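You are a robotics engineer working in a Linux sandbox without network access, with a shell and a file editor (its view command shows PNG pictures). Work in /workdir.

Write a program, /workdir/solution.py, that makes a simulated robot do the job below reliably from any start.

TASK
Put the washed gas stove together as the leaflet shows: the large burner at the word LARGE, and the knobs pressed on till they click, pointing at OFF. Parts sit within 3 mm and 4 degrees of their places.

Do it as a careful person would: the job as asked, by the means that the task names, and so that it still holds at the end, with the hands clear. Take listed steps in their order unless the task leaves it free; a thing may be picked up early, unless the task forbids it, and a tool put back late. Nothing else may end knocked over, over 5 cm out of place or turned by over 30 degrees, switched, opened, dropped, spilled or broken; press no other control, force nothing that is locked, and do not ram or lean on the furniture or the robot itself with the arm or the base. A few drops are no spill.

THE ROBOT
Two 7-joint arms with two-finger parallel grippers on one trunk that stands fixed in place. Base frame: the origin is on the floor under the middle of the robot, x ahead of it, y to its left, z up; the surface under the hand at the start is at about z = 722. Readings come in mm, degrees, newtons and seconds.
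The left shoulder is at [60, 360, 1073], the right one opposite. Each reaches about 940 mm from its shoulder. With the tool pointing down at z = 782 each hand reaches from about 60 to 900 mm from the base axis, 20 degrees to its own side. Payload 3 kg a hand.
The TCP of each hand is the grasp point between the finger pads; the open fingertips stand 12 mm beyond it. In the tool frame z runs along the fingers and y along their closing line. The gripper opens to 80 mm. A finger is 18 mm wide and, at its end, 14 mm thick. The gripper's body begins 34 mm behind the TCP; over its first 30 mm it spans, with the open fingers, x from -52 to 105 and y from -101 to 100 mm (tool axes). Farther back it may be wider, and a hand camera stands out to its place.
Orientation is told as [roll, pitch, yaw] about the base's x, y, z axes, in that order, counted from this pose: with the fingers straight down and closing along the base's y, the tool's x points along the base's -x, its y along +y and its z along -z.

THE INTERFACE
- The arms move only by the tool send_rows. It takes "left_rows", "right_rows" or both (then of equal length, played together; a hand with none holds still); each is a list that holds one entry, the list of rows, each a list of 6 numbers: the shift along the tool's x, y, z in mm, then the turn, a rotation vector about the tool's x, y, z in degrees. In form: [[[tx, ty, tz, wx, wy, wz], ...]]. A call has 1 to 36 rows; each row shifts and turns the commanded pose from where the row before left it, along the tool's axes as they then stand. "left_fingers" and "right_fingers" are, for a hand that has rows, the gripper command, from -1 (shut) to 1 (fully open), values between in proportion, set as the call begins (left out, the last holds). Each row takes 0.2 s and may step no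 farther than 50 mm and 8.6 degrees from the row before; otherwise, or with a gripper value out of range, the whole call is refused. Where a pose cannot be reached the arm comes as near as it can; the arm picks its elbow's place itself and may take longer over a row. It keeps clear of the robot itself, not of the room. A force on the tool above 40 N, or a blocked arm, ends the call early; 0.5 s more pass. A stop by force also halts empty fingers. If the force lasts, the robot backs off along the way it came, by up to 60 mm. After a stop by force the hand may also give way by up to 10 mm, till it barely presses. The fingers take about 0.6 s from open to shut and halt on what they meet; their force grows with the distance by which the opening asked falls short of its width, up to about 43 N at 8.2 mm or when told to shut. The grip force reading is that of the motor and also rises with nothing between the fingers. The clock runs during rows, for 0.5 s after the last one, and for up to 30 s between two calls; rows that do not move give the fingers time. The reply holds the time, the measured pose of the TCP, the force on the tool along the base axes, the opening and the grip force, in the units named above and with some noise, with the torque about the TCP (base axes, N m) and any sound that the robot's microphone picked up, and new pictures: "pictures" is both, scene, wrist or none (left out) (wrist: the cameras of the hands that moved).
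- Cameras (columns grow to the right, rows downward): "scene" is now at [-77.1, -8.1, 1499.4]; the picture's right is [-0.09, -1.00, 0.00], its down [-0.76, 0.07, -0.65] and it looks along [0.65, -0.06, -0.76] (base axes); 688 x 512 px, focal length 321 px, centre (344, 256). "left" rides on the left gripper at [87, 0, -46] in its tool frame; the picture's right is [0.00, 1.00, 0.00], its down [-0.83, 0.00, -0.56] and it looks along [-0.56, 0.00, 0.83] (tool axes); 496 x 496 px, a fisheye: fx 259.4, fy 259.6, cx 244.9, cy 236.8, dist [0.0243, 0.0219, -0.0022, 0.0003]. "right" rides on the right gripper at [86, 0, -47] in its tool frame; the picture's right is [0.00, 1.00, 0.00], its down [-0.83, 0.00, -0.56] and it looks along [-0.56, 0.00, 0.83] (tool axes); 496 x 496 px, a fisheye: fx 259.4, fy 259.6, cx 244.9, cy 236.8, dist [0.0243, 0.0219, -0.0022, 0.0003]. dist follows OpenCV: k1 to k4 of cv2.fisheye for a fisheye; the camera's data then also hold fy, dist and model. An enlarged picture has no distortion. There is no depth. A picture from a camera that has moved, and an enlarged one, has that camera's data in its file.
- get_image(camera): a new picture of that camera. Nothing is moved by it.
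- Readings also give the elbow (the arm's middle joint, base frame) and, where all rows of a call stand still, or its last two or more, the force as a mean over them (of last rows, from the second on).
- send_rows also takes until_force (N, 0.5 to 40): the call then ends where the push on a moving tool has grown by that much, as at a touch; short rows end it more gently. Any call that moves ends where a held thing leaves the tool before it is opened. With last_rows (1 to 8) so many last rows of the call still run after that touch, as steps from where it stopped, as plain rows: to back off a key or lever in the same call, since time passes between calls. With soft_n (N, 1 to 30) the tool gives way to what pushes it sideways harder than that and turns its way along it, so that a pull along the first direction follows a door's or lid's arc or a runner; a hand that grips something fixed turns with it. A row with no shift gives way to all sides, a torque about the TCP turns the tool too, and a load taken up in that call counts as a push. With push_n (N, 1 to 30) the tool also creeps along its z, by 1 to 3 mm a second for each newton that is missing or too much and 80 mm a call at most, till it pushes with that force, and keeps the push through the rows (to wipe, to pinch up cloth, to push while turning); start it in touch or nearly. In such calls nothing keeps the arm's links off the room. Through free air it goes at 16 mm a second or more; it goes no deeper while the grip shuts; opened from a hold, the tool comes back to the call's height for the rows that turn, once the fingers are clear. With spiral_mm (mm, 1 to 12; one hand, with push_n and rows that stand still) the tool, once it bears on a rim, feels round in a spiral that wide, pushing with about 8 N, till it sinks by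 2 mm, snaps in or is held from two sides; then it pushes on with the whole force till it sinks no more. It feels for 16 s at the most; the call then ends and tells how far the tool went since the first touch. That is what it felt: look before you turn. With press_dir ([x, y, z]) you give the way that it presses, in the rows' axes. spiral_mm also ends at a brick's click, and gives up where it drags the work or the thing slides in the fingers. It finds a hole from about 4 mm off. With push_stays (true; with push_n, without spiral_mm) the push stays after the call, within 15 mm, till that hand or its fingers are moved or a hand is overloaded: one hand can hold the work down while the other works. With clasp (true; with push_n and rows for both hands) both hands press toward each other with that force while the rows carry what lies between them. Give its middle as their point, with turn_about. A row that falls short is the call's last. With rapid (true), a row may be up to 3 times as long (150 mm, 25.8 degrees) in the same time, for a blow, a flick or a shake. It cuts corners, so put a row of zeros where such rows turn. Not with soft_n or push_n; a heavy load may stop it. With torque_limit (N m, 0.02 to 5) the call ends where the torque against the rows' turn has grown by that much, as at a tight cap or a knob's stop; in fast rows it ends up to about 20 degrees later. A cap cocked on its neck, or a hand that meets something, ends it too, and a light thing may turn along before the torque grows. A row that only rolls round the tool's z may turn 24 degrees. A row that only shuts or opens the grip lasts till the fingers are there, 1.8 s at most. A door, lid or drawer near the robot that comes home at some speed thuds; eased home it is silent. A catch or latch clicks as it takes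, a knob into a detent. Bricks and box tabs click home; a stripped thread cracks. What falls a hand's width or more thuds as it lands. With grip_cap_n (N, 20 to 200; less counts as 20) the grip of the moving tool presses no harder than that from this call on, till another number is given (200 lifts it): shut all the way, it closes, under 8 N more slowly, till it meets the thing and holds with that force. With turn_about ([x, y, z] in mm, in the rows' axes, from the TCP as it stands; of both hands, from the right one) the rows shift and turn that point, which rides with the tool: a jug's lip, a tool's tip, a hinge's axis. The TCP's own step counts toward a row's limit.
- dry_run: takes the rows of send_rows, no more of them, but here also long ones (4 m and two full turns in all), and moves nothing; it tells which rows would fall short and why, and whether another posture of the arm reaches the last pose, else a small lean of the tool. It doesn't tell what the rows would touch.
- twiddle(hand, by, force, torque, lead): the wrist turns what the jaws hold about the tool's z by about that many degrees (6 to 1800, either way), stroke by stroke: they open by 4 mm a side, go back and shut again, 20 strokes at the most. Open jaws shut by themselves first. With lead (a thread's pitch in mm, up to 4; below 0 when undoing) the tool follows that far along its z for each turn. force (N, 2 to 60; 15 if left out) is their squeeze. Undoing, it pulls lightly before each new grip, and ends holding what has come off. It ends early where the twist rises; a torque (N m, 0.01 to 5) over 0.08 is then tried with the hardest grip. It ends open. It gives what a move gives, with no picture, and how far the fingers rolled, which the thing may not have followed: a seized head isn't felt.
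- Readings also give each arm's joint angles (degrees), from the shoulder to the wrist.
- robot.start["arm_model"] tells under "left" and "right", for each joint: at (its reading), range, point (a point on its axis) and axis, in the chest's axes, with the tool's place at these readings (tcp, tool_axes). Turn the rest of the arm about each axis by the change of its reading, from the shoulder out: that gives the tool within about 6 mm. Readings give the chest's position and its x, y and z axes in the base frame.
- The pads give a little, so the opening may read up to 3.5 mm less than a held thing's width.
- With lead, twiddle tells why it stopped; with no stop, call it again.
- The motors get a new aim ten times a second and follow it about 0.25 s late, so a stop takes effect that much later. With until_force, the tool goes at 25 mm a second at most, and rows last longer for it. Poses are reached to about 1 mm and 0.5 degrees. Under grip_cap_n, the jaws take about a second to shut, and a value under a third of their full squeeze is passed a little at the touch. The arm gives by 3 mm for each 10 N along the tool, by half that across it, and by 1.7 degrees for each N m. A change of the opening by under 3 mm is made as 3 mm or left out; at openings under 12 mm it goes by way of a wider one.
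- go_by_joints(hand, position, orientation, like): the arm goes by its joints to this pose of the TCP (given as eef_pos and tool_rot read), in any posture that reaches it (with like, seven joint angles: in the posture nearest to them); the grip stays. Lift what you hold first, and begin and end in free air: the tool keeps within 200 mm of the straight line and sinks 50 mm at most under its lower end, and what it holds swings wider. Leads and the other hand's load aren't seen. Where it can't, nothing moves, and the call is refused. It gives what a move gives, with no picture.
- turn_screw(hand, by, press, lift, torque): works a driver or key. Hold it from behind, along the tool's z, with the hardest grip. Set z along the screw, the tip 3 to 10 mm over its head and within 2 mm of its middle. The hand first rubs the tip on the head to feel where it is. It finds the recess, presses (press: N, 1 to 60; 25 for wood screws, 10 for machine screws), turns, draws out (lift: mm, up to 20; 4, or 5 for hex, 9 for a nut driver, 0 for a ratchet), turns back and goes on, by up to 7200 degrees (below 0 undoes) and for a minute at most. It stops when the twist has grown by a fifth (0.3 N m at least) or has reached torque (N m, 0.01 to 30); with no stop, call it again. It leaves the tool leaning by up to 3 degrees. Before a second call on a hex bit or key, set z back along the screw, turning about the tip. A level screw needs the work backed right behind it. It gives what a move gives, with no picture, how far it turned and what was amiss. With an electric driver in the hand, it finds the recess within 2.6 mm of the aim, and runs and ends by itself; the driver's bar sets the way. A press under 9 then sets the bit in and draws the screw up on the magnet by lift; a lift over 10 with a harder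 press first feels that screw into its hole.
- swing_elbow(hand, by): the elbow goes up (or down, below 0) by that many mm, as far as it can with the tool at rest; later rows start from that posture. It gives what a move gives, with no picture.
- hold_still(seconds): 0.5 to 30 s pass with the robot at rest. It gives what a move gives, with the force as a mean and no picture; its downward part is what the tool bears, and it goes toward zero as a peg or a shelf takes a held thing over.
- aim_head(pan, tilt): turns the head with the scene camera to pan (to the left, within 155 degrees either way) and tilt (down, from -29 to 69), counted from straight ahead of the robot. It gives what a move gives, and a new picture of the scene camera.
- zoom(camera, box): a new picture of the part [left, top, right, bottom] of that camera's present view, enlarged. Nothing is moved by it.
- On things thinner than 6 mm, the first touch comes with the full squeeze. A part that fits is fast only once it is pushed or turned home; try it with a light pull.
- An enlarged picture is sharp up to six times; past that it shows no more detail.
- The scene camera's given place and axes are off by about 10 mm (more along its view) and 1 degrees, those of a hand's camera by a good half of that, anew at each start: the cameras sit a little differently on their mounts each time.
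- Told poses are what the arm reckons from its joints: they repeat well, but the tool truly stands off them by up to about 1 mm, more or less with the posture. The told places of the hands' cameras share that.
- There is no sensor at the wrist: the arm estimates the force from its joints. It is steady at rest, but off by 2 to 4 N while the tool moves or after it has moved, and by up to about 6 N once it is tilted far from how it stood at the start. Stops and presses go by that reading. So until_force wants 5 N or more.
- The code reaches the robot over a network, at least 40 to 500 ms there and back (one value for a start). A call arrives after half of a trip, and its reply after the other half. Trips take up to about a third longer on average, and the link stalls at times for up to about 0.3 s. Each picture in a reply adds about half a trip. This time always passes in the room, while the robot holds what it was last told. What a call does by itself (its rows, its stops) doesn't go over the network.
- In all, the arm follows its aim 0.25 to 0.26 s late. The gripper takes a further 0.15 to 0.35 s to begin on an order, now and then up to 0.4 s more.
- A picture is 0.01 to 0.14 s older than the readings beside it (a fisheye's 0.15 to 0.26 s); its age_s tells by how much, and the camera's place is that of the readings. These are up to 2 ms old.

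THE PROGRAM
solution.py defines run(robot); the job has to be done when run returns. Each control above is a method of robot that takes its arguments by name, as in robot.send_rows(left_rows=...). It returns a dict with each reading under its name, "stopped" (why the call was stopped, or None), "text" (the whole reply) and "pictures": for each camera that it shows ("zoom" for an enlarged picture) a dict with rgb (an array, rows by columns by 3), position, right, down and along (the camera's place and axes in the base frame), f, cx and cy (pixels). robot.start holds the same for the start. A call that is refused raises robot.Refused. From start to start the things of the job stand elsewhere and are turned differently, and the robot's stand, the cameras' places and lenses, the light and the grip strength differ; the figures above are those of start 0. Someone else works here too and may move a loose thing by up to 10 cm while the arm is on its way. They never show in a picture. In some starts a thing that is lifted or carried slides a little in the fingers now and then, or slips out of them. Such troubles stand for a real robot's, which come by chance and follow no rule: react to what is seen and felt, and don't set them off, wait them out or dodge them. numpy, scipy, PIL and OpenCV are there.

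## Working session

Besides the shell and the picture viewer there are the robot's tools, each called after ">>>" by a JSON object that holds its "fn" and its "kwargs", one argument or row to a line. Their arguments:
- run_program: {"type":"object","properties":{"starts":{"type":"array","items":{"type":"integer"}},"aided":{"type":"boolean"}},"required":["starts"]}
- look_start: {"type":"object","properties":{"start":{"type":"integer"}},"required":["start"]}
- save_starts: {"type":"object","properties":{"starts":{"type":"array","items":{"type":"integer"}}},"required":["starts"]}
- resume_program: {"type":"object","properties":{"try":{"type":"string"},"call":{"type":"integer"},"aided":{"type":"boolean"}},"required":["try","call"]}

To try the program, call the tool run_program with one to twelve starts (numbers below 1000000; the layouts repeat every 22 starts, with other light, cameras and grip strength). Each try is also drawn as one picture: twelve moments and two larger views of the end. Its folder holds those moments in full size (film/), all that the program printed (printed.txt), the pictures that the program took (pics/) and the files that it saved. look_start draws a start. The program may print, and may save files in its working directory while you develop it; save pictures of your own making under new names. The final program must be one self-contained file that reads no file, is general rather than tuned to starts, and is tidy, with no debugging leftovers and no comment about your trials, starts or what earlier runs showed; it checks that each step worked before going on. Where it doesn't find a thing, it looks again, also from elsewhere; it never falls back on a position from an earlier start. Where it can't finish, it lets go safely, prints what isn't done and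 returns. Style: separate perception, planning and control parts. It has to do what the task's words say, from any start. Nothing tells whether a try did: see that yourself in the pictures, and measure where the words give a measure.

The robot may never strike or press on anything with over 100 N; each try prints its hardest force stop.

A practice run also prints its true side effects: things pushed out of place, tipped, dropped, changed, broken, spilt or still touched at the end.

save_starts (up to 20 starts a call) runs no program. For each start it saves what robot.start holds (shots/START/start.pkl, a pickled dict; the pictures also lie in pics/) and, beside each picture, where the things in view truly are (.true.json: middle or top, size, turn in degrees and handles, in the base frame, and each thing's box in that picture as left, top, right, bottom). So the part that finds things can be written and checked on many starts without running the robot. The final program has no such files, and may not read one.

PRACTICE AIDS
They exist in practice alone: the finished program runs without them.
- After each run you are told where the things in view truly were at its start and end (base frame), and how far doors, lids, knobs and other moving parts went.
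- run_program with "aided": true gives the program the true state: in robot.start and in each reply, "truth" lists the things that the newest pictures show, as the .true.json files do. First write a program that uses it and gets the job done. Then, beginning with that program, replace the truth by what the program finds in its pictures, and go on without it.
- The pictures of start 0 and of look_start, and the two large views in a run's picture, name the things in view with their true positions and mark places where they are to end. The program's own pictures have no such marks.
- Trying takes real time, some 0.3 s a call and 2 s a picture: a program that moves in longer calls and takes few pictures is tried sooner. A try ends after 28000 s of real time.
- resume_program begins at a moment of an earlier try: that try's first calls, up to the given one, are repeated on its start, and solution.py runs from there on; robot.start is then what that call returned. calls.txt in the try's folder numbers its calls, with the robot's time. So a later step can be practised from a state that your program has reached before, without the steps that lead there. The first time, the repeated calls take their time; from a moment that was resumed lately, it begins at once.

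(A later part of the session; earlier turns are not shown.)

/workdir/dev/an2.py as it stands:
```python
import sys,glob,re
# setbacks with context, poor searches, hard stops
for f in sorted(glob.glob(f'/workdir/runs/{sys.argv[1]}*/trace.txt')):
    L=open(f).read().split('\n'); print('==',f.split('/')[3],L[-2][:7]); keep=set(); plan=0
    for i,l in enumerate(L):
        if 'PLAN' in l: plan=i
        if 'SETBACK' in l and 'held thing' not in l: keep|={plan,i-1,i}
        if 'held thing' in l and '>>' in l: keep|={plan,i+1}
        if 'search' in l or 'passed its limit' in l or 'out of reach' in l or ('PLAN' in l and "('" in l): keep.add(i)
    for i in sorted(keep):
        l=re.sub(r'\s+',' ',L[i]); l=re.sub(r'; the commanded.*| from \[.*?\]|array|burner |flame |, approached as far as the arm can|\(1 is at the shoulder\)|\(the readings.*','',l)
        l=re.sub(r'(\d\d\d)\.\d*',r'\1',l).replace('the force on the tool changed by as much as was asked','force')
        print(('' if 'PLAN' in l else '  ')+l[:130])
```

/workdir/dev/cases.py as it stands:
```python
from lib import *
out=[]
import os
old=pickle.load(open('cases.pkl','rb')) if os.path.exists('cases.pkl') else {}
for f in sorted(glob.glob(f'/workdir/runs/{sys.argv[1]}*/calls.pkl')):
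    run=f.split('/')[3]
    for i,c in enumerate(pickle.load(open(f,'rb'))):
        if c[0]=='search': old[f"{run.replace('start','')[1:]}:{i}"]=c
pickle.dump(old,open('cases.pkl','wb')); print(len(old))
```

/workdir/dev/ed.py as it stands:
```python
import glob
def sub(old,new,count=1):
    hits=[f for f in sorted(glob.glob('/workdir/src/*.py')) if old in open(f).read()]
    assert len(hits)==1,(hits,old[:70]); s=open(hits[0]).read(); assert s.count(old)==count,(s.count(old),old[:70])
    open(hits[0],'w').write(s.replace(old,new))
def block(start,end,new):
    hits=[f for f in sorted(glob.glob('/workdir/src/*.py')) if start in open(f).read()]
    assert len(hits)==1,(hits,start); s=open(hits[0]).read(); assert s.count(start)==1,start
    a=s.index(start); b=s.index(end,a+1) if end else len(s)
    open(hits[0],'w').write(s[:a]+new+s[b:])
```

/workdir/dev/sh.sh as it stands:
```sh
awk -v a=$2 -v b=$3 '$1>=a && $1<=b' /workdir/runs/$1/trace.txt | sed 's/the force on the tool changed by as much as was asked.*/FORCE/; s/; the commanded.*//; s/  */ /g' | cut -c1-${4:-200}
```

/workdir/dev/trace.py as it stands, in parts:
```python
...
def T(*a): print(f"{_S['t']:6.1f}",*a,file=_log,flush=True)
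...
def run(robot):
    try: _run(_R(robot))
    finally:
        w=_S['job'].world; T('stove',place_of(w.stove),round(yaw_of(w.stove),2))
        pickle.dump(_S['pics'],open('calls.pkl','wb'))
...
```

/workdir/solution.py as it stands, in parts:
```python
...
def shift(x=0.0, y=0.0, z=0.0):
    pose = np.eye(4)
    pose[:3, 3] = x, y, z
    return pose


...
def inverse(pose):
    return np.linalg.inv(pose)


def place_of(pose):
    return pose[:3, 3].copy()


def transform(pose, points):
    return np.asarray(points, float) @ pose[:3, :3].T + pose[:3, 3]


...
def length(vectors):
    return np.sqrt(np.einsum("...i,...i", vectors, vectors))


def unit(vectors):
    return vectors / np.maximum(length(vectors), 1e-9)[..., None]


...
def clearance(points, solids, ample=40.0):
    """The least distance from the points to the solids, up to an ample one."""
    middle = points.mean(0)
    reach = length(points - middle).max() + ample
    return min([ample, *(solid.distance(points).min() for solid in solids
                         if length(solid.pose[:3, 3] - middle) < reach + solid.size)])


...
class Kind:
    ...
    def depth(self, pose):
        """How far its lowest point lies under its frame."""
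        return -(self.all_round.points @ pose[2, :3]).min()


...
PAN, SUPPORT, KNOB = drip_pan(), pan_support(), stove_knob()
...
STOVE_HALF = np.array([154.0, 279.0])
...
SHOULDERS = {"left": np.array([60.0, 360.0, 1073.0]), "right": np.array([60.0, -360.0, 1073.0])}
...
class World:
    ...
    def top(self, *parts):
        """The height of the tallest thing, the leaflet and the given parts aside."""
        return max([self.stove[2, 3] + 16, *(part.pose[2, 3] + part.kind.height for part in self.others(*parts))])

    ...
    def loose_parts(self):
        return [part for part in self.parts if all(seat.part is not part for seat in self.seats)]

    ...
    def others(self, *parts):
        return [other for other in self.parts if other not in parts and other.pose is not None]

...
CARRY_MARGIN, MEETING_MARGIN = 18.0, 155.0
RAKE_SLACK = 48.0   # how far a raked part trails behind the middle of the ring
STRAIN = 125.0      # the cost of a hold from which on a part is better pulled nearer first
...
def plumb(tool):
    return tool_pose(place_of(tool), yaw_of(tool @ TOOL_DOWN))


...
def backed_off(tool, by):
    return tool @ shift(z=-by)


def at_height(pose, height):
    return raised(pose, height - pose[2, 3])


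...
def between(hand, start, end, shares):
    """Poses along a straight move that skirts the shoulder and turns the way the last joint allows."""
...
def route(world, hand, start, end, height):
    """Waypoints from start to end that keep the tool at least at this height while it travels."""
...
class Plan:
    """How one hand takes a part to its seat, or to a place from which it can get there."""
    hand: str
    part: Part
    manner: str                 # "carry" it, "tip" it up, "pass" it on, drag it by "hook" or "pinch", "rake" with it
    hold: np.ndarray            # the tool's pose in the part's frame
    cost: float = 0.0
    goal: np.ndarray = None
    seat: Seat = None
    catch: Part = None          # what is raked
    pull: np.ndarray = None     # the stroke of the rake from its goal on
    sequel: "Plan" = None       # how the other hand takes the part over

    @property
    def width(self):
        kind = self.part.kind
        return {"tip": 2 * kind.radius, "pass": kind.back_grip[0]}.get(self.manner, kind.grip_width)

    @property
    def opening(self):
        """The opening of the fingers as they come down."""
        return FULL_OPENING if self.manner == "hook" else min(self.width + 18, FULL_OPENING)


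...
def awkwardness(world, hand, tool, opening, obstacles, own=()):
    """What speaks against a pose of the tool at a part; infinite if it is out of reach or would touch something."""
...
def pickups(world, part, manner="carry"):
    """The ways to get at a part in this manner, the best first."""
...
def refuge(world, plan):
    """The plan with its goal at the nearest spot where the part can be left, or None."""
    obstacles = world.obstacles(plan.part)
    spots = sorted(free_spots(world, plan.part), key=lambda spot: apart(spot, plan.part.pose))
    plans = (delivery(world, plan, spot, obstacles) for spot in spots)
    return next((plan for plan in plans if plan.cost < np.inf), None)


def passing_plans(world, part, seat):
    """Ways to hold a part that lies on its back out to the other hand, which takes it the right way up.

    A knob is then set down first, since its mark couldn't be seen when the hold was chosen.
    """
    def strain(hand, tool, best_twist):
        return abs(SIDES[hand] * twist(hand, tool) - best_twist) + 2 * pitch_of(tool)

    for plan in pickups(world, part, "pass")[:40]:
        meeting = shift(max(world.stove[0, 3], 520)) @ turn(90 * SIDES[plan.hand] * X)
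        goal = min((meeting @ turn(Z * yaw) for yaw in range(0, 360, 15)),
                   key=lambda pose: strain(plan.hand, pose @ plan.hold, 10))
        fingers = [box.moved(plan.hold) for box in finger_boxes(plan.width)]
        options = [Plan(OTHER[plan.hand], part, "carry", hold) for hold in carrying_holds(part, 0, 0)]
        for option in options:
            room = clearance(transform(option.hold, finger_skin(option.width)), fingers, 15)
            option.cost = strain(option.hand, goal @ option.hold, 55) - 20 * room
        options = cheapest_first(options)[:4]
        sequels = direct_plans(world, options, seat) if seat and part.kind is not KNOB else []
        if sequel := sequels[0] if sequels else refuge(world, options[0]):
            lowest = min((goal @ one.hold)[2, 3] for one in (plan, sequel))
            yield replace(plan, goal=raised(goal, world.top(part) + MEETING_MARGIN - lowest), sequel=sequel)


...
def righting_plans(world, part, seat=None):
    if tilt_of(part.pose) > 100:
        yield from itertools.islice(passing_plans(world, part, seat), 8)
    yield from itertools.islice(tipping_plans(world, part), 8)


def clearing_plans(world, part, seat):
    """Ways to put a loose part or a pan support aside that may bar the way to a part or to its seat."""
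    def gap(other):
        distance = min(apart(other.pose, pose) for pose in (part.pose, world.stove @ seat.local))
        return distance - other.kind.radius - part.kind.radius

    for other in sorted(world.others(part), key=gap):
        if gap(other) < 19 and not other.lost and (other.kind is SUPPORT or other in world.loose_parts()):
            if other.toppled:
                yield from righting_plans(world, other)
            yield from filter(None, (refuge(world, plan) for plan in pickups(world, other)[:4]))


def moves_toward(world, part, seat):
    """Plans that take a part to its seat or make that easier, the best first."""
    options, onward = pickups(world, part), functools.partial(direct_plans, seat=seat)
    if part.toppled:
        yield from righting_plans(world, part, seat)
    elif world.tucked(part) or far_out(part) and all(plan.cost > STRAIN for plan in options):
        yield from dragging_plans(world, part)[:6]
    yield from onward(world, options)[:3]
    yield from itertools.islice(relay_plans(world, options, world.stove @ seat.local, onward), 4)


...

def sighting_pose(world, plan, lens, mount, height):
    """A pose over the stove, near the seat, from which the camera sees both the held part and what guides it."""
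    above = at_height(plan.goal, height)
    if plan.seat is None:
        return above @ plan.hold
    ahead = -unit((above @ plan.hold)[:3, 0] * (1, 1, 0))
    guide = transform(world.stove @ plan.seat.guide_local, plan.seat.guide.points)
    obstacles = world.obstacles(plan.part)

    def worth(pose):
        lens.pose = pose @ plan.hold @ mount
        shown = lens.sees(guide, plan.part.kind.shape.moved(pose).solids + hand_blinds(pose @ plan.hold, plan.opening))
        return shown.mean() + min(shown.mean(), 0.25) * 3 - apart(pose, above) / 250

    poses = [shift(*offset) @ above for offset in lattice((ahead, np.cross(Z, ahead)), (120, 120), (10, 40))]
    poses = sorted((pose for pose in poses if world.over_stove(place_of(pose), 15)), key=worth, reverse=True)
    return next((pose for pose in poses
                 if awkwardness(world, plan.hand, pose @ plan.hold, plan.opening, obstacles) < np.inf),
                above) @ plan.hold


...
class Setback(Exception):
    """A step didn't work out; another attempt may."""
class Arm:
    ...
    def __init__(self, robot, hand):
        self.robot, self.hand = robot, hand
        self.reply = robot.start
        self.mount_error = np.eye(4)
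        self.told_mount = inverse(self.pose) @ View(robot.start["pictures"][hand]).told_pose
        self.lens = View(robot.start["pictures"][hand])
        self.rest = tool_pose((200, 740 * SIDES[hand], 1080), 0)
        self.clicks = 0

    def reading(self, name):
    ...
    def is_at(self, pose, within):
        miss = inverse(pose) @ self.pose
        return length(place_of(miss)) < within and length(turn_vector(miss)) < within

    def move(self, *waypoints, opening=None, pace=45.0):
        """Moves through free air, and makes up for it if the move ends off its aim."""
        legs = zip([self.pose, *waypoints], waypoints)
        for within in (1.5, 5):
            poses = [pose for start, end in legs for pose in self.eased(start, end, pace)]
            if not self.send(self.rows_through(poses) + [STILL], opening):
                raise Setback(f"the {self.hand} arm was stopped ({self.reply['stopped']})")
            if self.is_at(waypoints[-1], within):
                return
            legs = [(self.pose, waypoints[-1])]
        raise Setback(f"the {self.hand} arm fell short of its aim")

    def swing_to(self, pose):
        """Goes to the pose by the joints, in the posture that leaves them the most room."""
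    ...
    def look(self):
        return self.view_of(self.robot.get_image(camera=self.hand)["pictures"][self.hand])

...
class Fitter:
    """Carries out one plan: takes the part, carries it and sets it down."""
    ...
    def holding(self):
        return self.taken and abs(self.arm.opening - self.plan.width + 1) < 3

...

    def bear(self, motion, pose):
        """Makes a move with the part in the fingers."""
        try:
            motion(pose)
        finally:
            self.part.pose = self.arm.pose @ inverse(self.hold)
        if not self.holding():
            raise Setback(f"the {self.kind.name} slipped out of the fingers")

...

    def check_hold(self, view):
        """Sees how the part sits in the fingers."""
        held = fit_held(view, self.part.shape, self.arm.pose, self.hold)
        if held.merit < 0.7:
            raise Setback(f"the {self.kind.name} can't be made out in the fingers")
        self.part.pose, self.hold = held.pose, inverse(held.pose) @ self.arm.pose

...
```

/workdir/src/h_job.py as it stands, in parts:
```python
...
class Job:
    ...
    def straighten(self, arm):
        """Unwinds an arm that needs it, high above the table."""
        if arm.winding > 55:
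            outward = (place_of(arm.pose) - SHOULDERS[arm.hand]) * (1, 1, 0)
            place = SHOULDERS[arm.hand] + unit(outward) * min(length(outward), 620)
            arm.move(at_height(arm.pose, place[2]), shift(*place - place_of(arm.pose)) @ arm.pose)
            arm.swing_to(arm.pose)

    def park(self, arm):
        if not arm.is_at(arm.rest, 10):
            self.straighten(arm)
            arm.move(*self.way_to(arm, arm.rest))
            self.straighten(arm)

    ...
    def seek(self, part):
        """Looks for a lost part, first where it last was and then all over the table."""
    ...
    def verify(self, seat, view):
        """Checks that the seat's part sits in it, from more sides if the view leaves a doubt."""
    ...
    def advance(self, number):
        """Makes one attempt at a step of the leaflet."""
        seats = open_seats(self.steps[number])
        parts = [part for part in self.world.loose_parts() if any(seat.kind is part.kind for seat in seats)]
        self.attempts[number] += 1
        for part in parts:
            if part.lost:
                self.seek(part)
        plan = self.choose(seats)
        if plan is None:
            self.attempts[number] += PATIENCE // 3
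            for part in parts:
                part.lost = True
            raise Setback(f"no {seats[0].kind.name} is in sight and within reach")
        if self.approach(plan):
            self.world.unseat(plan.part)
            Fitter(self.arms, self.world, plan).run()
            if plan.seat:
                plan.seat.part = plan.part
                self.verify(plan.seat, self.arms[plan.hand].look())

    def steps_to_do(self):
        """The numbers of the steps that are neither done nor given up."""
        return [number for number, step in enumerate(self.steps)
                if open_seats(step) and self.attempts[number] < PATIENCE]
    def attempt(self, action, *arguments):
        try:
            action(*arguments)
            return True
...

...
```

>>> {"fn": "run_program", "kwargs": {
  "starts": [117,118,119,120],
  "aided": true
}}

```text
start 117: the program ran to its end; ended at 3745 s after 1178 calls; force stops 1, the hardest at 47 N; side effects: none; picture: runs/029_start117/film.png
truly, at the start (base frame, mm): drip pan middle [423.0, 491.0, 720.0], turned -88.0 degrees; large burner base middle [826.0, 409.0, 729.0], turned -65.0 degrees; large flame ring middle [811.0, 83.0, 721.0], turned -81.0 degrees; large burner cap middle [526.0, 743.0, 721.0], turned 85.0 degrees; pan support middle [455.0, -270.0, 744.0], turned -99.0 degrees; drip pan middle [632.0, 543.0, 720.0], turned -89.0 degrees; small burner base middle [779.0, 260.0, 729.0], turned 99.0 degrees; small flame ring middle [838.0, -96.0, 721.0], turned -79.0 degrees; small burner cap middle [610.0, 688.0, 721.0], turned -19.0 degrees; pan support middle [682.0, -304.0, 744.0], turned -87.0 degrees; drip pan middle [867.0, 609.0, 720.0], turned -54.0 degrees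; small burner base middle [803.0, 173.0, 729.0], turned -87.0 degrees; small flame ring middle [822.0, -201.0, 721.0], turned 0.0 degrees; small burner cap middle [398.0, 675.0, 721.0], turned 153.0 degrees; pan support middle [933.0, -326.0, 744.0], turned 81.0 degrees; stove knob middle [476.0, -458.0, 727.0], turned 13.0 degrees
truly, at the end (base frame, mm): drip pan middle [532.0, 307.0, 792.0], turned -101.0 degrees; large burner base middle [531.0, 306.0, 803.0], turned -77.0 degrees; large flame ring middle [531.0, 305.0, 823.0], turned -63.0 degrees; large burner cap middle [532.0, 306.0, 832.0], turned 42.0 degrees; pan support middle [547.0, -273.0, 744.0], turned -90.0 degrees; drip pan middle [624.0, 120.0, 792.0], turned -132.0 degrees; small burner base middle [625.0, 120.0, 803.0], turned -153.0 degrees; small flame ring middle [625.0, 120.0, 823.0], turned -61.0 degrees; small burner cap middle [625.0, 120.0, 832.0], turned -77.0 degrees; pan support middle [819.0, 368.0, 744.0], turned -75.0 degrees; drip pan middle [547.0, -73.0, 792.0], turned -111.0 degrees; small burner base middle [548.0, -73.0, 803.0], turned -24.0 degrees; small flame ring middle [548.0, -72.0, 823.0], turned 3.0 degrees; small burner cap middle [548.0, -72.0, 832.0], turned 66.0 degrees; pan support middle [532.0, 308.0, 819.0], turned 92.0 degrees; stove knob middle [497.0, 81.0, 799.0], turned -63.0 degrees
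Setback: dev drop.
Setback: dev drop.
Setback: dev drop.
Setback: no pan support is in sight and within reach.
Setback: no pan support is in sight and within reach.
Setback: no pan support is in sight and within reach.
Setback: the right arm was stopped (stopped in row 7 (right hand): the force on the tool passed its limit at 47 N (the readings are from after the stop); the commanded pose is now the measured one).
Setback: the knob is no longer where it was seen.
Setback: the knob is no longer where it was seen.
Setback: the right arm fell short of its aim.
Setback: the right arm fell short of its aim.
Setback: the right arm fell short of its aim.
Setback: the right arm fell short of its aim.
Setback: the right arm fell short of its aim.
Setback: the right arm fell short of its aim.
Setback: the right arm fell short of its aim.
Setback: the right arm fell short of its aim.
Setback: the right arm fell short of its aim.
Setback: the right arm fell short of its aim.
Setback: the right arm fell short of its aim.
Setback: the right arm fell short of its aim.
Setback: the right arm fell short of its aim.
Not done: the pan support at the middle burner, the pan support at the right burner, the knob at the left spindle, the knob at the middle spindle.

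start 118: the program ran to its end; ended at 3132 s after 1067 calls; force stops 0; side effects: none; picture: runs/029_start118/film.png
truly, at the start (base frame, mm): drip pan middle [370.0, 648.0, 728.0], turned -90.0 degrees; large burner base middle [753.0, 540.0, 738.0], turned -90.0 degrees; large flame ring middle [748.0, 179.0, 730.0], turned -67.0 degrees; large burner cap middle [313.0, 804.0, 730.0], turned -39.0 degrees; pan support middle [407.0, -102.0, 752.0], turned -89.0 degrees; drip pan middle [556.0, 657.0, 728.0], turned -86.0 degrees; small burner base middle [752.0, 404.0, 738.0], turned -63.0 degrees; small flame ring middle [754.0, 82.0, 730.0], turned 166.0 degrees; small burner cap middle [497.0, 801.0, 730.0], turned -121.0 degrees; pan support middle [614.0, -115.0, 752.0], turned -85.0 degrees; drip pan middle [863.0, 687.0, 728.0], turned 16.0 degrees; small burner base middle [755.0, 282.0, 738.0], turned 22.0 degrees; small flame ring middle [762.0, -30.0, 730.0], turned 86.0 degrees; small burner cap middle [681.0, 708.0, 730.0], turned -159.0 degrees; pan support middle [840.0, -193.0, 752.0], turned 40.0 degrees; stove knob middle [412.0, -305.0, 736.0], turned 54.0 degrees
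truly, at the end (base frame, mm): drip pan middle [478.0, 469.0, 800.0], turned -119.0 degrees; large burner base middle [479.0, 470.0, 812.0], turned -88.0 degrees; large flame ring middle [479.0, 470.0, 832.0], turned 40.0 degrees; large burner cap middle [479.0, 470.0, 841.0], turned -83.0 degrees; pan support middle [570.0, 283.0, 827.0], turned 3.0 degrees; drip pan middle [492.0, 90.0, 800.0], turned -114.0 degrees; small burner base middle [571.0, 283.0, 812.0], turned 30.0 degrees; small flame ring middle [570.0, 283.0, 832.0], turned -87.0 degrees; small burner cap middle [570.0, 282.0, 841.0], turned -179.0 degrees; pan support middle [479.0, 469.0, 827.0], turned 2.0 degrees; drip pan middle [570.0, 283.0, 800.0], turned -178.0 degrees; small burner base middle [492.0, 89.0, 812.0], turned 84.0 degrees; small flame ring middle [493.0, 89.0, 832.0], turned 89.0 degrees; small burner cap middle [493.0, 89.0, 841.0], turned 143.0 degrees; pan support middle [492.0, 91.0, 827.0], turned 92.0 degrees; stove knob middle [391.0, 341.0, 810.0], turned -88.0 degrees
Setback: dev drop.
Setback: dev drop.
Setback: dev drop.
Setback: no knob is in sight and within reach.
Setback: no knob is in sight and within reach.
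Not done: the knob at the middle spindle.

start 119: the program ran to its end; ended at 2287 s after 953 calls; force stops 0; side effects: none; picture: runs/029_start119/film.png
truly, at the start (base frame, mm): drip pan middle [431.0, 334.0, 727.0], turned 168.0 degrees; large burner base middle [773.0, 116.0, 737.0], turned 99.0 degrees; large flame ring middle [800.0, -111.0, 729.0], turned -95.0 degrees; large burner cap middle [390.0, 541.0, 729.0], turned -69.0 degrees; pan support middle [442.0, -510.0, 751.0], turned -46.0 degrees; drip pan middle [609.0, 540.0, 727.0], turned 106.0 degrees; small burner base middle [855.0, 253.0, 737.0], turned -65.0 degrees; small flame ring middle [787.0, -207.0, 729.0], turned 42.0 degrees; small burner cap middle [711.0, 232.0, 729.0], turned 20.0 degrees; pan support middle [736.0, -436.0, 751.0], turned -177.0 degrees; drip pan middle [744.0, 370.0, 727.0], turned -78.0 degrees; small burner base middle [796.0, -10.0, 737.0], turned -12.0 degrees; small flame ring middle [889.0, -291.0, 729.0], turned -106.0 degrees; small burner cap middle [302.0, 515.0, 729.0], turned 36.0 degrees; pan support middle [913.0, -455.0, 751.0], turned 104.0 degrees; stove knob middle [492.0, -653.0, 735.0], turned 80.0 degrees
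truly, at the end (base frame, mm): drip pan middle [596.0, -64.0, 799.0], turned 132.0 degrees; large burner base middle [481.0, 111.0, 811.0], turned 49.0 degrees; large flame ring middle [481.0, 111.0, 831.0], turned -145.0 degrees; large burner cap middle [481.0, 111.0, 840.0], turned -134.0 degrees; pan support middle [597.0, -64.0, 826.0], turned 10.0 degrees; drip pan middle [480.0, 110.0, 799.0], turned 55.0 degrees; small burner base middle [597.0, -63.0, 811.0], turned -71.0 degrees; small flame ring middle [544.0, -265.0, 831.0], turned -68.0 degrees; small burner cap middle [597.0, -63.0, 840.0], turned 15.0 degrees; pan support middle [567.0, -464.0, 751.0], turned 165.0 degrees; drip pan middle [543.0, -264.0, 799.0], turned -128.0 degrees; small burner base middle [544.0, -265.0, 811.0], turned -33.0 degrees; small flame ring middle [597.0, -63.0, 831.0], turned -81.0 degrees; small burner cap middle [544.0, -265.0, 840.0], turned 65.0 degrees; pan support middle [479.0, 110.0, 826.0], turned -171.0 degrees; stove knob middle [410.0, -28.0, 809.0], turned -80.0 degrees
Setback: the left arm was stopped (stopped in row 4 (left hand): the held thing left the tool; the commanded pose is now the measured one).
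Setback: the left arm was stopped (stopped in row 5 (left hand): the held thing left the tool; the commanded pose is now the measured one).
Setback: the right arm was stopped (stopped in row 7 (right hand): the held thing left the tool; the commanded pose is now the measured one).
Setback: dev drop.
Setback: the right arm was stopped (stopped in row 7 (right hand): the held thing left the tool; the commanded pose is now the measured one).
Setback: the right arm was stopped (stopped in row 12 (right hand): the held thing left the tool; the commanded pose is now the measured one).
Setback: the right arm was stopped (stopped in row 13 (right hand): the held thing left the tool; the commanded pose is now the measured one).
Setback: the knob is no longer where it was seen.
Setback: no knob is in sight and within reach.
Setback: no pan support is in sight and within reach.
Setback: no pan support is in sight and within reach.
Setback: no knob is in sight and within reach.
Not done: the pan support at the right burner, the knob at the middle spindle.

start 120: the program ran to its end; ended at 3708 s after 1123 calls; force stops 0; side effects: none; picture: runs/029_start120/film.png
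truly, at the start (base frame, mm): drip pan middle [401.0, 516.0, 734.0], turned -96.0 degrees; large burner base middle [600.0, 444.0, 743.0], turned 94.0 degrees; large flame ring middle [717.0, 50.0, 735.0], turned -108.0 degrees; large burner cap middle [391.0, 720.0, 735.0], turned 179.0 degrees; pan support middle [368.0, -276.0, 758.0], turned 173.0 degrees; drip pan middle [649.0, 696.0, 734.0], turned -9.0 degrees; small burner base middle [758.0, 282.0, 743.0], turned 81.0 degrees; small flame ring middle [705.0, -120.0, 735.0], turned 21.0 degrees; small burner cap middle [568.0, 547.0, 735.0], turned -85.0 degrees; pan support middle [545.0, -289.0, 758.0], turned -76.0 degrees; drip pan middle [814.0, 479.0, 734.0], turned -63.0 degrees; small burner base middle [742.0, 137.0, 743.0], turned -96.0 degrees; small flame ring middle [824.0, -199.0, 735.0], turned 87.0 degrees; small burner cap middle [478.0, 643.0, 735.0], turned -1.0 degrees; pan support middle [785.0, -350.0, 758.0], turned -63.0 degrees; stove knob middle [335.0, -386.0, 741.0], turned 95.0 degrees
truly, at the end (base frame, mm): drip pan middle [553.0, 109.0, 806.0], turned -129.0 degrees; large burner base middle [476.0, 304.0, 817.0], turned 136.0 degrees; large flame ring middle [475.0, 304.0, 837.0], turned -21.0 degrees; large burner cap middle [474.0, 305.0, 846.0], turned 116.0 degrees; pan support middle [476.0, 303.0, 833.0], turned -93.0 degrees; drip pan middle [460.0, -76.0, 806.0], turned -87.0 degrees; small burner base middle [552.0, 110.0, 817.0], turned 64.0 degrees; small flame ring middle [460.0, -77.0, 837.0], turned -56.0 degrees; small burner cap middle [552.0, 110.0, 846.0], turned -132.0 degrees; pan support middle [460.0, -75.0, 833.0], turned -92.0 degrees;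 drip pan middle [476.0, 303.0, 806.0], turned -81.0 degrees; small burner base middle [460.0, -78.0, 817.0], turned -39.0 degrees; small flame ring middle [552.0, 110.0, 837.0], turned 129.0 degrees; small burner cap middle [460.0, -77.0, 846.0], turned -93.0 degrees; pan support middle [552.0, 109.0, 833.0], turned -2.0 degrees; stove knob middle [485.0, 253.0, 818.0], turned -3.0 degrees
Setback: dev drop.
Setback: the right arm was stopped (stopped in row 5 (right hand): the held thing left the tool; the commanded pose is now the measured one).
Setback: dev drop.
Setback: dev drop.
Setback: no knob is in sight and within reach.
Setback: no knob is in sight and within reach.
Not done: the knob at the left spindle, the knob at the middle spindle.
```

```bash
cd /workdir/dev; python cases.py 029; for s in 117 118 119 120; do python an2.py 029_start$s | awk '/DROP/{f=1} f||/==/' | grep -v "dev drop\|fit_resting" | awk '!/search knob 0\.[0-5].\+0\.[0-2]/' | head -32; done
```

```text
477
== 029_start117 3745.0 
 800 PLAN DROP
 982 PLAN DROP
  1045 #96 search knob 0.62+0.24 at [495 -75.3 806] tilt 109
  1091 #97 search knob 0.81+0.38 at [ 553 -131 813] tilt 130
  1137 #98 search knob 0.64+0.25 at [495 -75.3 806] tilt 110
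  1399 #104 search knob 0.88+0.48 at [ 553 -139 809] tilt 60
  1455 #105 search knob 0.63+0.21 at [495 -75.1 806] tilt 110
  1507 #106 search knob 0.80+0.37 at [ 553 -131 813] tilt 129
  1732 #110 search knob 0.53+0.30 at [ 881 -561 725] tilt 63
1842 PLAN DROP
  1918 #120 search knob 0.94+0.69 at [ 426 -330 731] tilt 126
  1970 #121 search knob 0.86+0.64 at [ 427 -328 733 ] tilt 127
  1996 #122 search knob 0.65+0.26 at [495 -75.2 806] tilt 109
2137 PLAN left pan support [623 120 787] pitch 0 cost 2 ('carry', ([819, 369 , 712]))
  2161 felt True [-0.1 0.1 0.3] [-0.8 -0.7 -0.8]
  2165 SETBACK no pan support is in sight and within reach
  2223 #133 search pan support 0.89+0.79 at [819 367 712] tilt 0
  2223 SETBACK no pan support is in sight and within reach
  2291 #139 search pan support 0.90+0.81 at [819 367 712] tilt 0
  2291 SETBACK no pan support is in sight and within reach
  2362 #145 search knob 0.92+0.66 at [ 427 -328 732] tilt 126
2362 PLAN right knob [ 427 -328 732] pitch 156 cost 36 ('pass', ([ 559, 0. , 1004]))
  2423 >> stopped in row 7 (right hand): the force on the tool passed its limit at 47 N 
  2423 at [547, -96.4, 974] [148, -58.9, -61.5] F [-1.9, -1.9, -2.1] o 55.2 [ -14. 34. 21. 130 104 101 -146]
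  2423 SETBACK the right arm was stopped (stopped in row 7 (right hand): the force on the tool passed its limit at 47 N 
  2485 #154 search knob 0.90+0.53 at [501 55.3 783] tilt 0
  2559 #160 search knob 0.57+0.36 at [481 -80.2 788] tilt 0
  3043 #170 search knob 0.48+0.33 at [ 670 -569 725] tilt 63
3188 PLAN right pan support [546 -72.1 787] pitch 0 cost 2 ('carry', ([ 545, -272, 712]))
  3266 #176 search knob 0.85+0.44 at [506 -75.4 798] tilt 40
  3321 #177 search knob 0.89+0.55 at [506 -76.2 797] tilt 40
== 029_start118 3132.3 
 646 PLAN DROP
   818 #89 search knob 0.74+0.12 at [1027 557 759] tilt 157
   911 #91 search knob 0.62+0.28 at [483 125 812] tilt 78
   953 #92 search knob 0.49+0.32 at [291 150 734] tilt 69
  1103 #95 search knob 0.47+0.36 at [ 592 -409 734] tilt 64
  1200 #97 search knob 0.52+0.52 at [ 808 -401 734] tilt 64
1326 PLAN DROP
  1371 #107 search knob 0.60+0.22 at [483 126 814] tilt 59
1500 PLAN DROP
  1548 #124 search knob 0.78+0.37 at [436 178 813] tilt 129
  1589 #125 search knob 0.78+0.28 at [436 177 814] tilt 125
1589 PLAN left knob [436 177 814] pitch 92 cost 637 ('tip', ([586, 523, 803]))
  1659 #127 search knob 0.80+0.51 at [594 527 791] tilt 0
1706 PLAN left pan support [570 282 795] pitch 0 cost 5 ('carry', ([814, 22.1, 720]))
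1763 PLAN right knob [511 297 792] pitch 29 cost 107 ('carry', ([444 , 308, 792]))
1789 PLAN left pan support [814 22.1 720] pitch 0 cost 5 middle burner
  1827 #141 search knob 0.63+0.30 at [483 125 813] tilt 82
  1997 #146 search knob 0.67+0.11 at [1035 556 753] tilt 147
  2079 #148 search knob 0.60+0.30 at [483 126 813 ] tilt 76
  2260 #152 search knob 0.47+0.37 at [ 594 -408 735] tilt 64
  2391 #155 search knob 0.52+0.52 at [ 808 -400 735] tilt 64
  2437 SETBACK no knob is in sight and within reach
  2508 #165 search knob 0.65+0.28 at [483 125 814] tilt 83
  2551 #166 search knob 0.58+0.34 at [291 149 735] tilt 71
  2804 #173 search knob 0.60+0.22 at [483 127 813] tilt 61
  2849 #174 search knob 0.64+0.27 at [856 349 788 ] tilt 71
  2945 #176 search knob 0.48+0.36 at [ 594 -409 734 ] tilt 64
  3032 #178 search knob 0.66+0.20 at [985 107 749 ] tilt 35
  3084 SETBACK no knob is in sight and within reach
== 029_start119 2287.2 
1016 PLAN DROP
  1055 #104 search knob 0.74+0.27 at [ 591 -263 814] tilt 106
1055 PLAN right knob [ 490 -653 720] pitch 0 cost 8 left spindle
  1104 at [493, -638, 905] [-0.1, 0.2, -9.1] F [0.3, -0.1, 1.1] o 0.0 [ 3. 11. -36. 134 11. 37. -31.]
  1147 #113 search knob 0.94+0.81 at [ 487 -657 719] tilt 0
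1147 PLAN right knob [ 611 -563 720] pitch 0 cost 8 right spindle
  1175 at [574, -384, 904] [-0.1, 0.4, 86.7] F [1.9, 0.3, 0.5] o 0.0 [ 13. 10. -16. 134 4. 36. -92.]
  1217 #122 search knob 0.93+0.79 at [ 587 -414 719] tilt 0
1290 PLAN right knob [ 487 -656 720] pitch 0 cost 68 left spindle
  1310 at [470, -517, 903] [-0.2, 0.1, 36.4] F [0.8, -0.8, -0.3] o 0.0 [ 0. -1. -21. 149 -1. 32. -56.]
  1357 #138 search knob 0.96+0.81 at [ 492 -562 719] tilt 0
1411 PLAN right pan support [ 543 -264 795 ] pitch 0 cost 0 ('carry', ([ 565, -463, 720]))
1438 PLAN right knob [ 591 -263 814] pitch 64 cost 492 ('tip', ([ 659, -296, 800 ]))
  1459 SETBACK the knob is no longer where it was seen
1488 PLAN right pan support [ 565 -463 720] pitch 0 cost 0 right burner
  1920 #168 search knob 0.60+0.22 at [ 992 -234 794] tilt 29
  1967 SETBACK no knob is in sight and within reach
2116 PLAN right pan support [ 543 -265 795] pitch 0 cost 0 ('carry', ([ 565, -463, 720]))
  2141 felt True [-0.6 -0.1 0.3] [-0.1 1.7 -3.4]
  2144 SETBACK no pan support is in sight and within reach
  2193 #190 search pan support 0.91+0.84 at [ 565 -463 719] tilt 0
  2193 SETBACK no pan support is in sight and within reach
  2246 SETBACK no knob is in sight and within reach
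== 029_start120 3707.4 
 722 PLAN DROP
  1115 #92 search knob 0.94+0.72 at [ 487 -422 749 ] tilt 124
1115 PLAN right knob [ 487 -422 749 ] pitch 138 cost 44 ('pass', ([ 520 , 0. , 1018]))
1214 PLAN right knob [ 469 -307 726] pitch 0 cost 8 right spindle
  1232 at [469, -310, 895] [0.1, -0.2, 74.6] F [1.0, -0.1, -0.8] o 0.0 [ 30. -4. -23. 154 -3. 30. -66.]
  1294 #105 search knob 0.97+0.82 at [ 473 -361 725] tilt 0
1370 PLAN DROP
  1428 #120 search knob 0.73+0.17 at [ 477 -120 821] tilt 106
1497 PLAN DROP
  1545 #130 search knob 0.66+0.20 at [145 395 750] tilt 103
  1744 #135 search knob 0.51+0.33 at [636 412 779] tilt 54
  1794 #136 search knob 0.37+0.32 at [857 325 740] tilt 0
  1992 #140 search knob 0.54+0.33 at [ 541 -581 742] tilt 64
  2143 #143 search knob 0.52+0.32 at [ 747 -590 742] tilt 64
  2198 SETBACK no knob is in sight and within reach
  2496 #157 search knob 0.55+0.32 at [636 414 780] tilt 54
  2753 #162 search knob 0.47+0.31 at [ 537 -582 740] tilt 63
  2906 #165 search knob 0.51+0.37 at [ 747 -590 742] tilt 63
  3011 #167 search knob 0.63+0.21 at [162 381 742] tilt 48
  3416 #176 search knob 0.52+0.30 at [ 559 -582 741] tilt 63
  3626 SETBACK no knob is in sight and within reach
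```

```bash
cd /workdir/dev && bash sh.sh 029_start117 3320 3460 230 | head -40; bash sh.sh 029_start117 2362 2430 200
```

```text
3321.5 #177 search knob 0.89+0.55 at [506.3 -76.2 797.8] from [506.8 -75.4 784.4] tilt 40
3341.4 UNWIND right 112.9 [ 21. -2. 11. 121. -8. 65. -67.] None
3341.4 PLAN right knob [506.3 -76.2 797.8] pitch 12 cost 181 ('tip', array([ 581.3, -421.3, 716.4]))
3350.1 #178 fit_resting knob 0.66+0.46 [-0.6 -0. 0.7][ 0.5 -0.8 5.9]
3368.1 felt True [0.4 0.1 0.2] [ 0.6 0.4 -0.9]
3388.0 #179 search knob 0.95+0.83 at [ 585.4 -422.3 710.5] from [ 582.2 -421. 712.4] tilt 0
3404.4 PLAN left knob [ 572.4 -117.8 784.4] pitch 0 cost 46 left spindle
3414.1 #180 take_stock 1 seen; lost ['pan support', 'knob'] moved []
3442.8 #181 search knob 0.87+0.34 at [ 546.4 -130.5 805.3] from [ 572.4 -117.8 784.4] tilt 95
2362.5 #145 search knob 0.92+0.66 at [ 427.2 -328.3 732.8] from [ 427. -328.2 712.4] tilt 126
2362.5 PLAN right knob [ 427.2 -328.3 732.8] pitch 156 cost 36 ('pass', array([ 559.2, 0. , 1004.3]))
2384.8 #146 fit_resting knob 0.88+0.58 [-0.4 0.4 -0.6][0.4 0.8 0.7]
2400.4 UNWIND right 57.4 [ -8. 32. 26. 126. 113. 91. -144.] None
2400.4 #147 fit_held 0.83+0.56 [-0.9 -0.4 -0.1][-0.2 -1.7 0.1]
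2409.1 UNWIND left 12.4 [-28. 17. 21. 128. 78. 89. -39.] None
2412.2 #148 ridge_turn 1.4
2419.3 MEET left [ 560.1 29.6 1005.4] 11.2 [-2.4 0.6 0.1] [-14. 21. 31. 126. 95. 71. -40.]
2419.3 MEET right [ 559.3 -2.2 1004.4] 37.2 [ 0.6 0.4 -0.1] [ -8. 32. 26. 126. 113. 91. -144.]
2423.5 >> stopped in row 7 (right hand): the force on the tool passed its limit at 47 N (the readings are from after the stop)
2423.5 at [547.8, -96.4, 974.4] [148.1, -58.9, -61.5] F [-1.9, -1.9, -2.1] o 55.2 [ -14. 34. 21. 130. 104. 101. -146.]
2423.5 SETBACK the right arm was stopped (stopped in row 7 (right hand): the force on the tool passed its limit at 47 N (the readings are from after the stop)
```

```bash
cd /workdir/dev && bash sh.sh 029_start117 3460 3760 230 | head -24; grep -h "search knob" ../runs/02[78]*/trace.txt | awk '{print $5, $NF}' | awk -F'[+ ]' '$1+$2>1.3' | tr '\n' ';'
```

```text
3480.5 PLAN left knob [ 546.4 -130.5 805.3] pitch 82 cost 525 ('tip', array([537.2, 657.8, 722.4]))
3494.2 #182 fit_resting knob 0.00+0.00 [-0.3 -4.5 -3.5][-0. 0. 0.]
3494.2 SETBACK the knob is no longer where it was seen
3503.7 #183 fit_resting knob 0.85+0.55 [-0.2 -0.3 0.2][ 0.3 -0.6 -0.2]
3508.0 #184 fit_resting pan support 0.71+0.61 [ 1.4 -0.2 0.3][-0.3 -0.3 -0.1]
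3512.8 #185 fit_resting small burner cap 0.74+0.75 [ 0.1 -1.3 0.7][ 1.3 -0.2 -0. ]
3516.8 #186 fit_resting small burner cap 0.63+0.71 [-0.4 -1.9 0.6][ 0.9 -0.6 0. ]
3520.8 #187 fit_resting large burner cap 0.80+0.58 [-0.1 0.8 -0.2][-0.1 0.2 -0. ]
3541.3 #188 search knob 0.73+0.29 at [ 546.8 -130.2 805.5] from [ 546.4 -130.5 784.4] tilt 95
3579.4 UNWIND right 97.5 [ 14. -1. 10. 119. -8. 65. -67.] None
3586.2 PLAN left knob [ 546.8 -130.2 805.5] pitch 84 cost 553 ('tip', array([537.2, 657.8, 723.1]))
3597.8 #189 fit_resting knob 0.00+0.00 [-2.5 3.9 -3.5][-0. -0. -0.]
3597.8 SETBACK the knob is no longer where it was seen
3607.4 #190 fit_resting knob 0.83+0.57 [-0.6 -0.2 0.1][0.4 0. 0.7]
3611.9 #191 fit_resting pan support 0.72+0.55 [ 1. -0.2 0.1][-0.3 -0.2 -0.1]
3616.7 #192 fit_resting small burner cap 0.69+0.77 [ 0.1 -1.5 0.7][ 1.2 -0.1 -0. ]
3620.5 #193 fit_resting small burner cap 0.66+0.67 [-0.2 -1.9 0.6][ 0.8 -0.8 0. ]
3624.7 #194 fit_resting large burner cap 0.80+0.57 [-0.4 0.7 -0. ][-0. 0.2 0. ]
3637.4 UNWIND left 60.1 [-70. -25. 0. 144. -0. 61. -70.] None
3653.0 #195 search knob 0.81+0.32 at [ 546.5 -130.7 805.1] from [ 546.8 -130.2 784.4] tilt 95
3653.0 PLAN right knob [ 546.5 -130.7 805.1] pitch 79 cost 659 ('tip', array([500.5, 85.8, 796.4]))
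3690.8 #196 fit_resting knob 0.66+0.46 [-1. 0.4 0.8][ 1. -0. -2.1]
3705.9 >> stopped in row 6 (right hand): FORCE
3705.9 at [495.6, 81.6, 807.5] [0.0, -39.6, 15.4] F [-2.5, -1.8, -0.4] o 37.2 [ 5. 43. 43. 119. -114. 39. 119.]
0.92+0.71 175;0.86+0.70 179;0.96+0.69 125;
```

```bash
cd /workdir/dev && bash sh.sh 029_start117 3705 3730 330 | head -20; tail -5 ../runs/029_start117/trace.txt | cut -c1-300
```

```text
3705.9 >> stopped in row 6 (right hand): FORCE
3705.9 at [495.6, 81.6, 807.5] [0.0, -39.6, 15.4] F [-2.5, -1.8, -0.4] o 37.2 [ 5. 43. 43. 119. -114. 39. 119.]
3705.9 felt False [ 0.5 -0.6 0.4] [-2.5 -1.8 -0.4]
3714.4 >> right hand out of reach, approached as far as the arm can: row 15 (row 15: the arm would meet the robot's body; short by 27.0 mm and 2.0 degrees)
3715.7 >> right hand out of reach, approached as far as the arm can: row 1 (row 1: the arm would meet the robot's body; short by 13.0 mm and 1.0 degrees)
3715.7 SETBACK the right arm fell short of its aim
3716.8 >> right hand out of reach, approached as far as the arm can: row 1 (row 1: the arm would meet the robot's body; short by 13.0 mm and 1.0 degrees)
3718.1 >> right hand out of reach, approached as far as the arm can: row 1 (row 1: the arm would meet the robot's body; short by 13.0 mm and 1.0 degrees)
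3718.1 SETBACK the right arm fell short of its aim
3719.3 >> right hand out of reach, approached as far as the arm can: row 1 (row 1: the arm would meet the robot's body; short by 13.0 mm and 1.0 degrees)
3720.5 >> right hand out of reach, approached as far as the arm can: row 1 (row 1: the arm would meet the robot's body; short by 13.0 mm and 1.0 degrees)
3720.5 SETBACK the right arm fell short of its aim
3721.7 >> right hand out of reach, approached as far as the arm can: row 1 (row 1: the arm would meet the robot's body; short by 13.0 mm and 1.0 degrees)
3722.9 >> right hand out of reach, approached as far as the arm can: row 1 (row 1: the arm would meet the robot's body; short by 13.0 mm and 1.0 degrees)
3722.9 SETBACK the right arm fell short of its aim
3724.2 >> right hand out of reach, approached as far as the arm can: row 1 (row 1: the arm would meet the robot's body; short by 13.0 mm and 1.0 degrees)
3725.4 >> right hand out of reach, approached as far as the arm can: row 1 (row 1: the arm would meet the robot's body; short by 13.0 mm and 1.0 degrees)
3725.4 SETBACK the right arm fell short of its aim
3726.6 >> right hand out of reach, approached as far as the arm can: row 1 (row 1: the arm would meet the robot's body; short by 13.0 mm and 1.0 degrees)
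3727.8 >> right hand out of reach, approached as far as the arm can: row 1 (row 1: the arm would meet the robot's body; short by 13.0 mm and 1.0 degrees)
3742.4 SETBACK the right arm fell short of its aim
3743.7    >> right hand out of reach, approached as far as the arm can: row 1 (row 1: the arm would meet the robot's body; short by 13.0 mm and 1.0 degrees)
3745.0    >> right hand out of reach, approached as far as the arm can: row 1 (row 1: the arm would meet the robot's body; short by 13.0 mm and 1.0 degrees)
3745.0 SETBACK the right arm fell short of its aim
3745.0 stove [559.2 118.2 784.4] 2.34
```

```bash
cd /workdir/dev && python - <<'E'
from ed import *
# lane for knobs
sub("RAKE_SLACK = 48.0 ","FRONT_LANE = -122.0 # how far behind the stove's middle knobs are carried along it\nRAKE_SLACK = 48.0 ")
sub("FRONT_LANE = -122.0 # how far behind the stove's middle knobs are carried along it","FRONT_LANE = 122.0  # how far before the stove's middle a knob is carried along it")
sub("def sighting_pose(",'''def has_room(world, plan, tool, obstacles):
    """Whether the hand can hold its part at this pose with neither touching anything."""
    return (clearance(transform(tool @ inverse(plan.hold), plan.part.kind.skin), obstacles) > 12
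            and awkwardness(world, plan.hand, tool, plan.opening, obstacles) < np.inf)


def sighting_pose(''')
block("    return next((pose for pose in poses\n                 if awkwardness(world, plan.hand, pose @ plan.hold",None,'''    return next((pose for pose in poses if has_room(world, plan, pose @ plan.hold, obstacles)), above) @ plan.hold


def lane_route(world, plan, start, end):
    """Waypoints along the stove's front, or None if something is in the way."""
    def in_lane(pose):
        aside = np.clip((inverse(world.stove) @ pose)[1, 3], -STOVE_HALF[1], STOVE_HALF[1])
        return shift(*(transform(world.stove, (-FRONT_LANE, aside, 0)) - place_of(end))[:2]) @ end

    obstacles = world.obstacles(plan.part)
    waypoints = [*route(world, plan.hand, start, in_lane(start), end[2, 3]), in_lane(end), end]
    tools = (tool for leg in zip(waypoints, waypoints[1:]) for tool in between(plan.hand, *leg, np.linspace(0, 1, 20)))
    return waypoints if all(has_room(world, plan, tool, obstacles) for tool in tools) else None


def carrying_routes(world, plan, start, lens, mount):
    """Waypoints for the loaded hand, the best first.

    A knob had best go low and before the burners, since it could hardly be got out of one.
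    """
    kind, routes = plan.part.kind, []
    if kind is KNOB and plan.seat:
        end = sighting_pose(world, plan, lens, mount, plan.goal[2, 3] + kind.height + CARRY_MARGIN)
        routes.append(lane_route(world, plan, start, end))
    sag = max(kind.depth(pose) for pose in (plan.part.pose, plan.goal))
    end = sighting_pose(world, plan, lens, mount, world.top(plan.part) + sag + CARRY_MARGIN)
    return [*filter(None, routes), route(world, plan.hand, start, end, end[2, 3])]
''')
block("    def bear(self, motion, pose):","    def check_hold(",'''    def bear(self, motion, *poses):
        """Makes a move with the part in the fingers."""
        try:
            motion(*poses)
        finally:
            self.part.pose = self.arm.pose @ inverse(self.hold)
        if not self.holding():
            raise Setback(f"the {self.kind.name} slipped out of the fingers")

    def carry(self):
        arm = self.arm
        *better, plain = carrying_routes(self.world, self.plan, arm.pose, arm.lens, arm.mount)
        self.bear(arm.move, *next(filter(arm.can_follow, better), plain))

''')
# meeting height
sub("            lowest = min((goal @ one.hold)[2, 3] for one in (plan, sequel))","            lowest = min(backed_off(goal @ one.hold, by)[2, 3] for one in (plan, sequel) for by in (0, 400))")
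# unsticking
sub("        self.clicks = 0\n","        self.clicks, self.stuck = 0, False\n")
sub("""            if self.is_at(waypoints[-1], within):
                return
""","""            self.stuck = not self.is_at(waypoints[-1], within)
            if not self.stuck:
                return
""")
block("        if arm.winding > 55:","    def park(",'''        if arm.winding > 55 or arm.stuck:
            outward = (place_of(arm.pose) - SHOULDERS[arm.hand]) * (1, 1, 0)
            place = SHOULDERS[arm.hand] + unit(outward) * min(length(outward), 620)
            aloft = shift(*place - place_of(arm.pose)) @ arm.pose
            self.attempt(arm.move, at_height(arm.pose, place[2]), aloft)
            arm.swing_to(plumb(aloft))

''')
# clearing: look for the wanted part again
block("    for other in sorted(world.others(part), key=gap):","def moves_toward(",'''    for other in sorted(world.others(part), key=gap):
        if gap(other) < 19 and not other.lost and (other.kind is SUPPORT or other in world.loose_parts()):
            plans = (refuge(world, plan) for plan in pickups(world, other)[:4])
            for plan in righting_plans(world, other) if other.toppled else filter(None, plans):
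                yield replace(plan, catch=part)


''')
sub("    catch: Part = None          # what is raked","    catch: Part = None          # another part that the move is to rake in or to free")
sub("""                self.verify(plan.seat, self.arms[plan.hand].look())
""","""                self.verify(plan.seat, self.arms[plan.hand].look())
            if plan.catch:
                plan.catch.lost = True
                self.seek(plan.catch)
""")
E
cat >> trace.py <<'E'
_cr=carrying_routes
def carrying_routes(w,p,*a):
    r=_cr(w,p,*a)
    if p.part.kind is KNOB: T('   routes',len(r),[transform(inverse(w.stove),place_of(q)).round() for q in r[0]])
    return r
E
cd /workdir; cat src/*.py dev/trace.py > solution.py; python -c "import solution"; grep -n "plan.seat" src/h_job.py
```

```text
255:            if plan.seat:
256:                plan.seat.part = plan.part
257:                self.verify(plan.seat, self.arms[plan.hand].look())
```

```bash
cd /workdir/dev && python - <<'E'
from ed import *
block("            Fitter(self.arms, self.world, plan).run()","            if plan.catch:",'''            Fitter(self.arms, self.world, plan).run()
            last = plan.sequel or plan
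            if last.seat:
                last.seat.part = plan.part
                self.verify(last.seat, self.arms[last.hand].look())
''')
E
cd /workdir; cat src/*.py dev/trace.py > solution.py; python -c "import solution"
```

```text
(no output)
```

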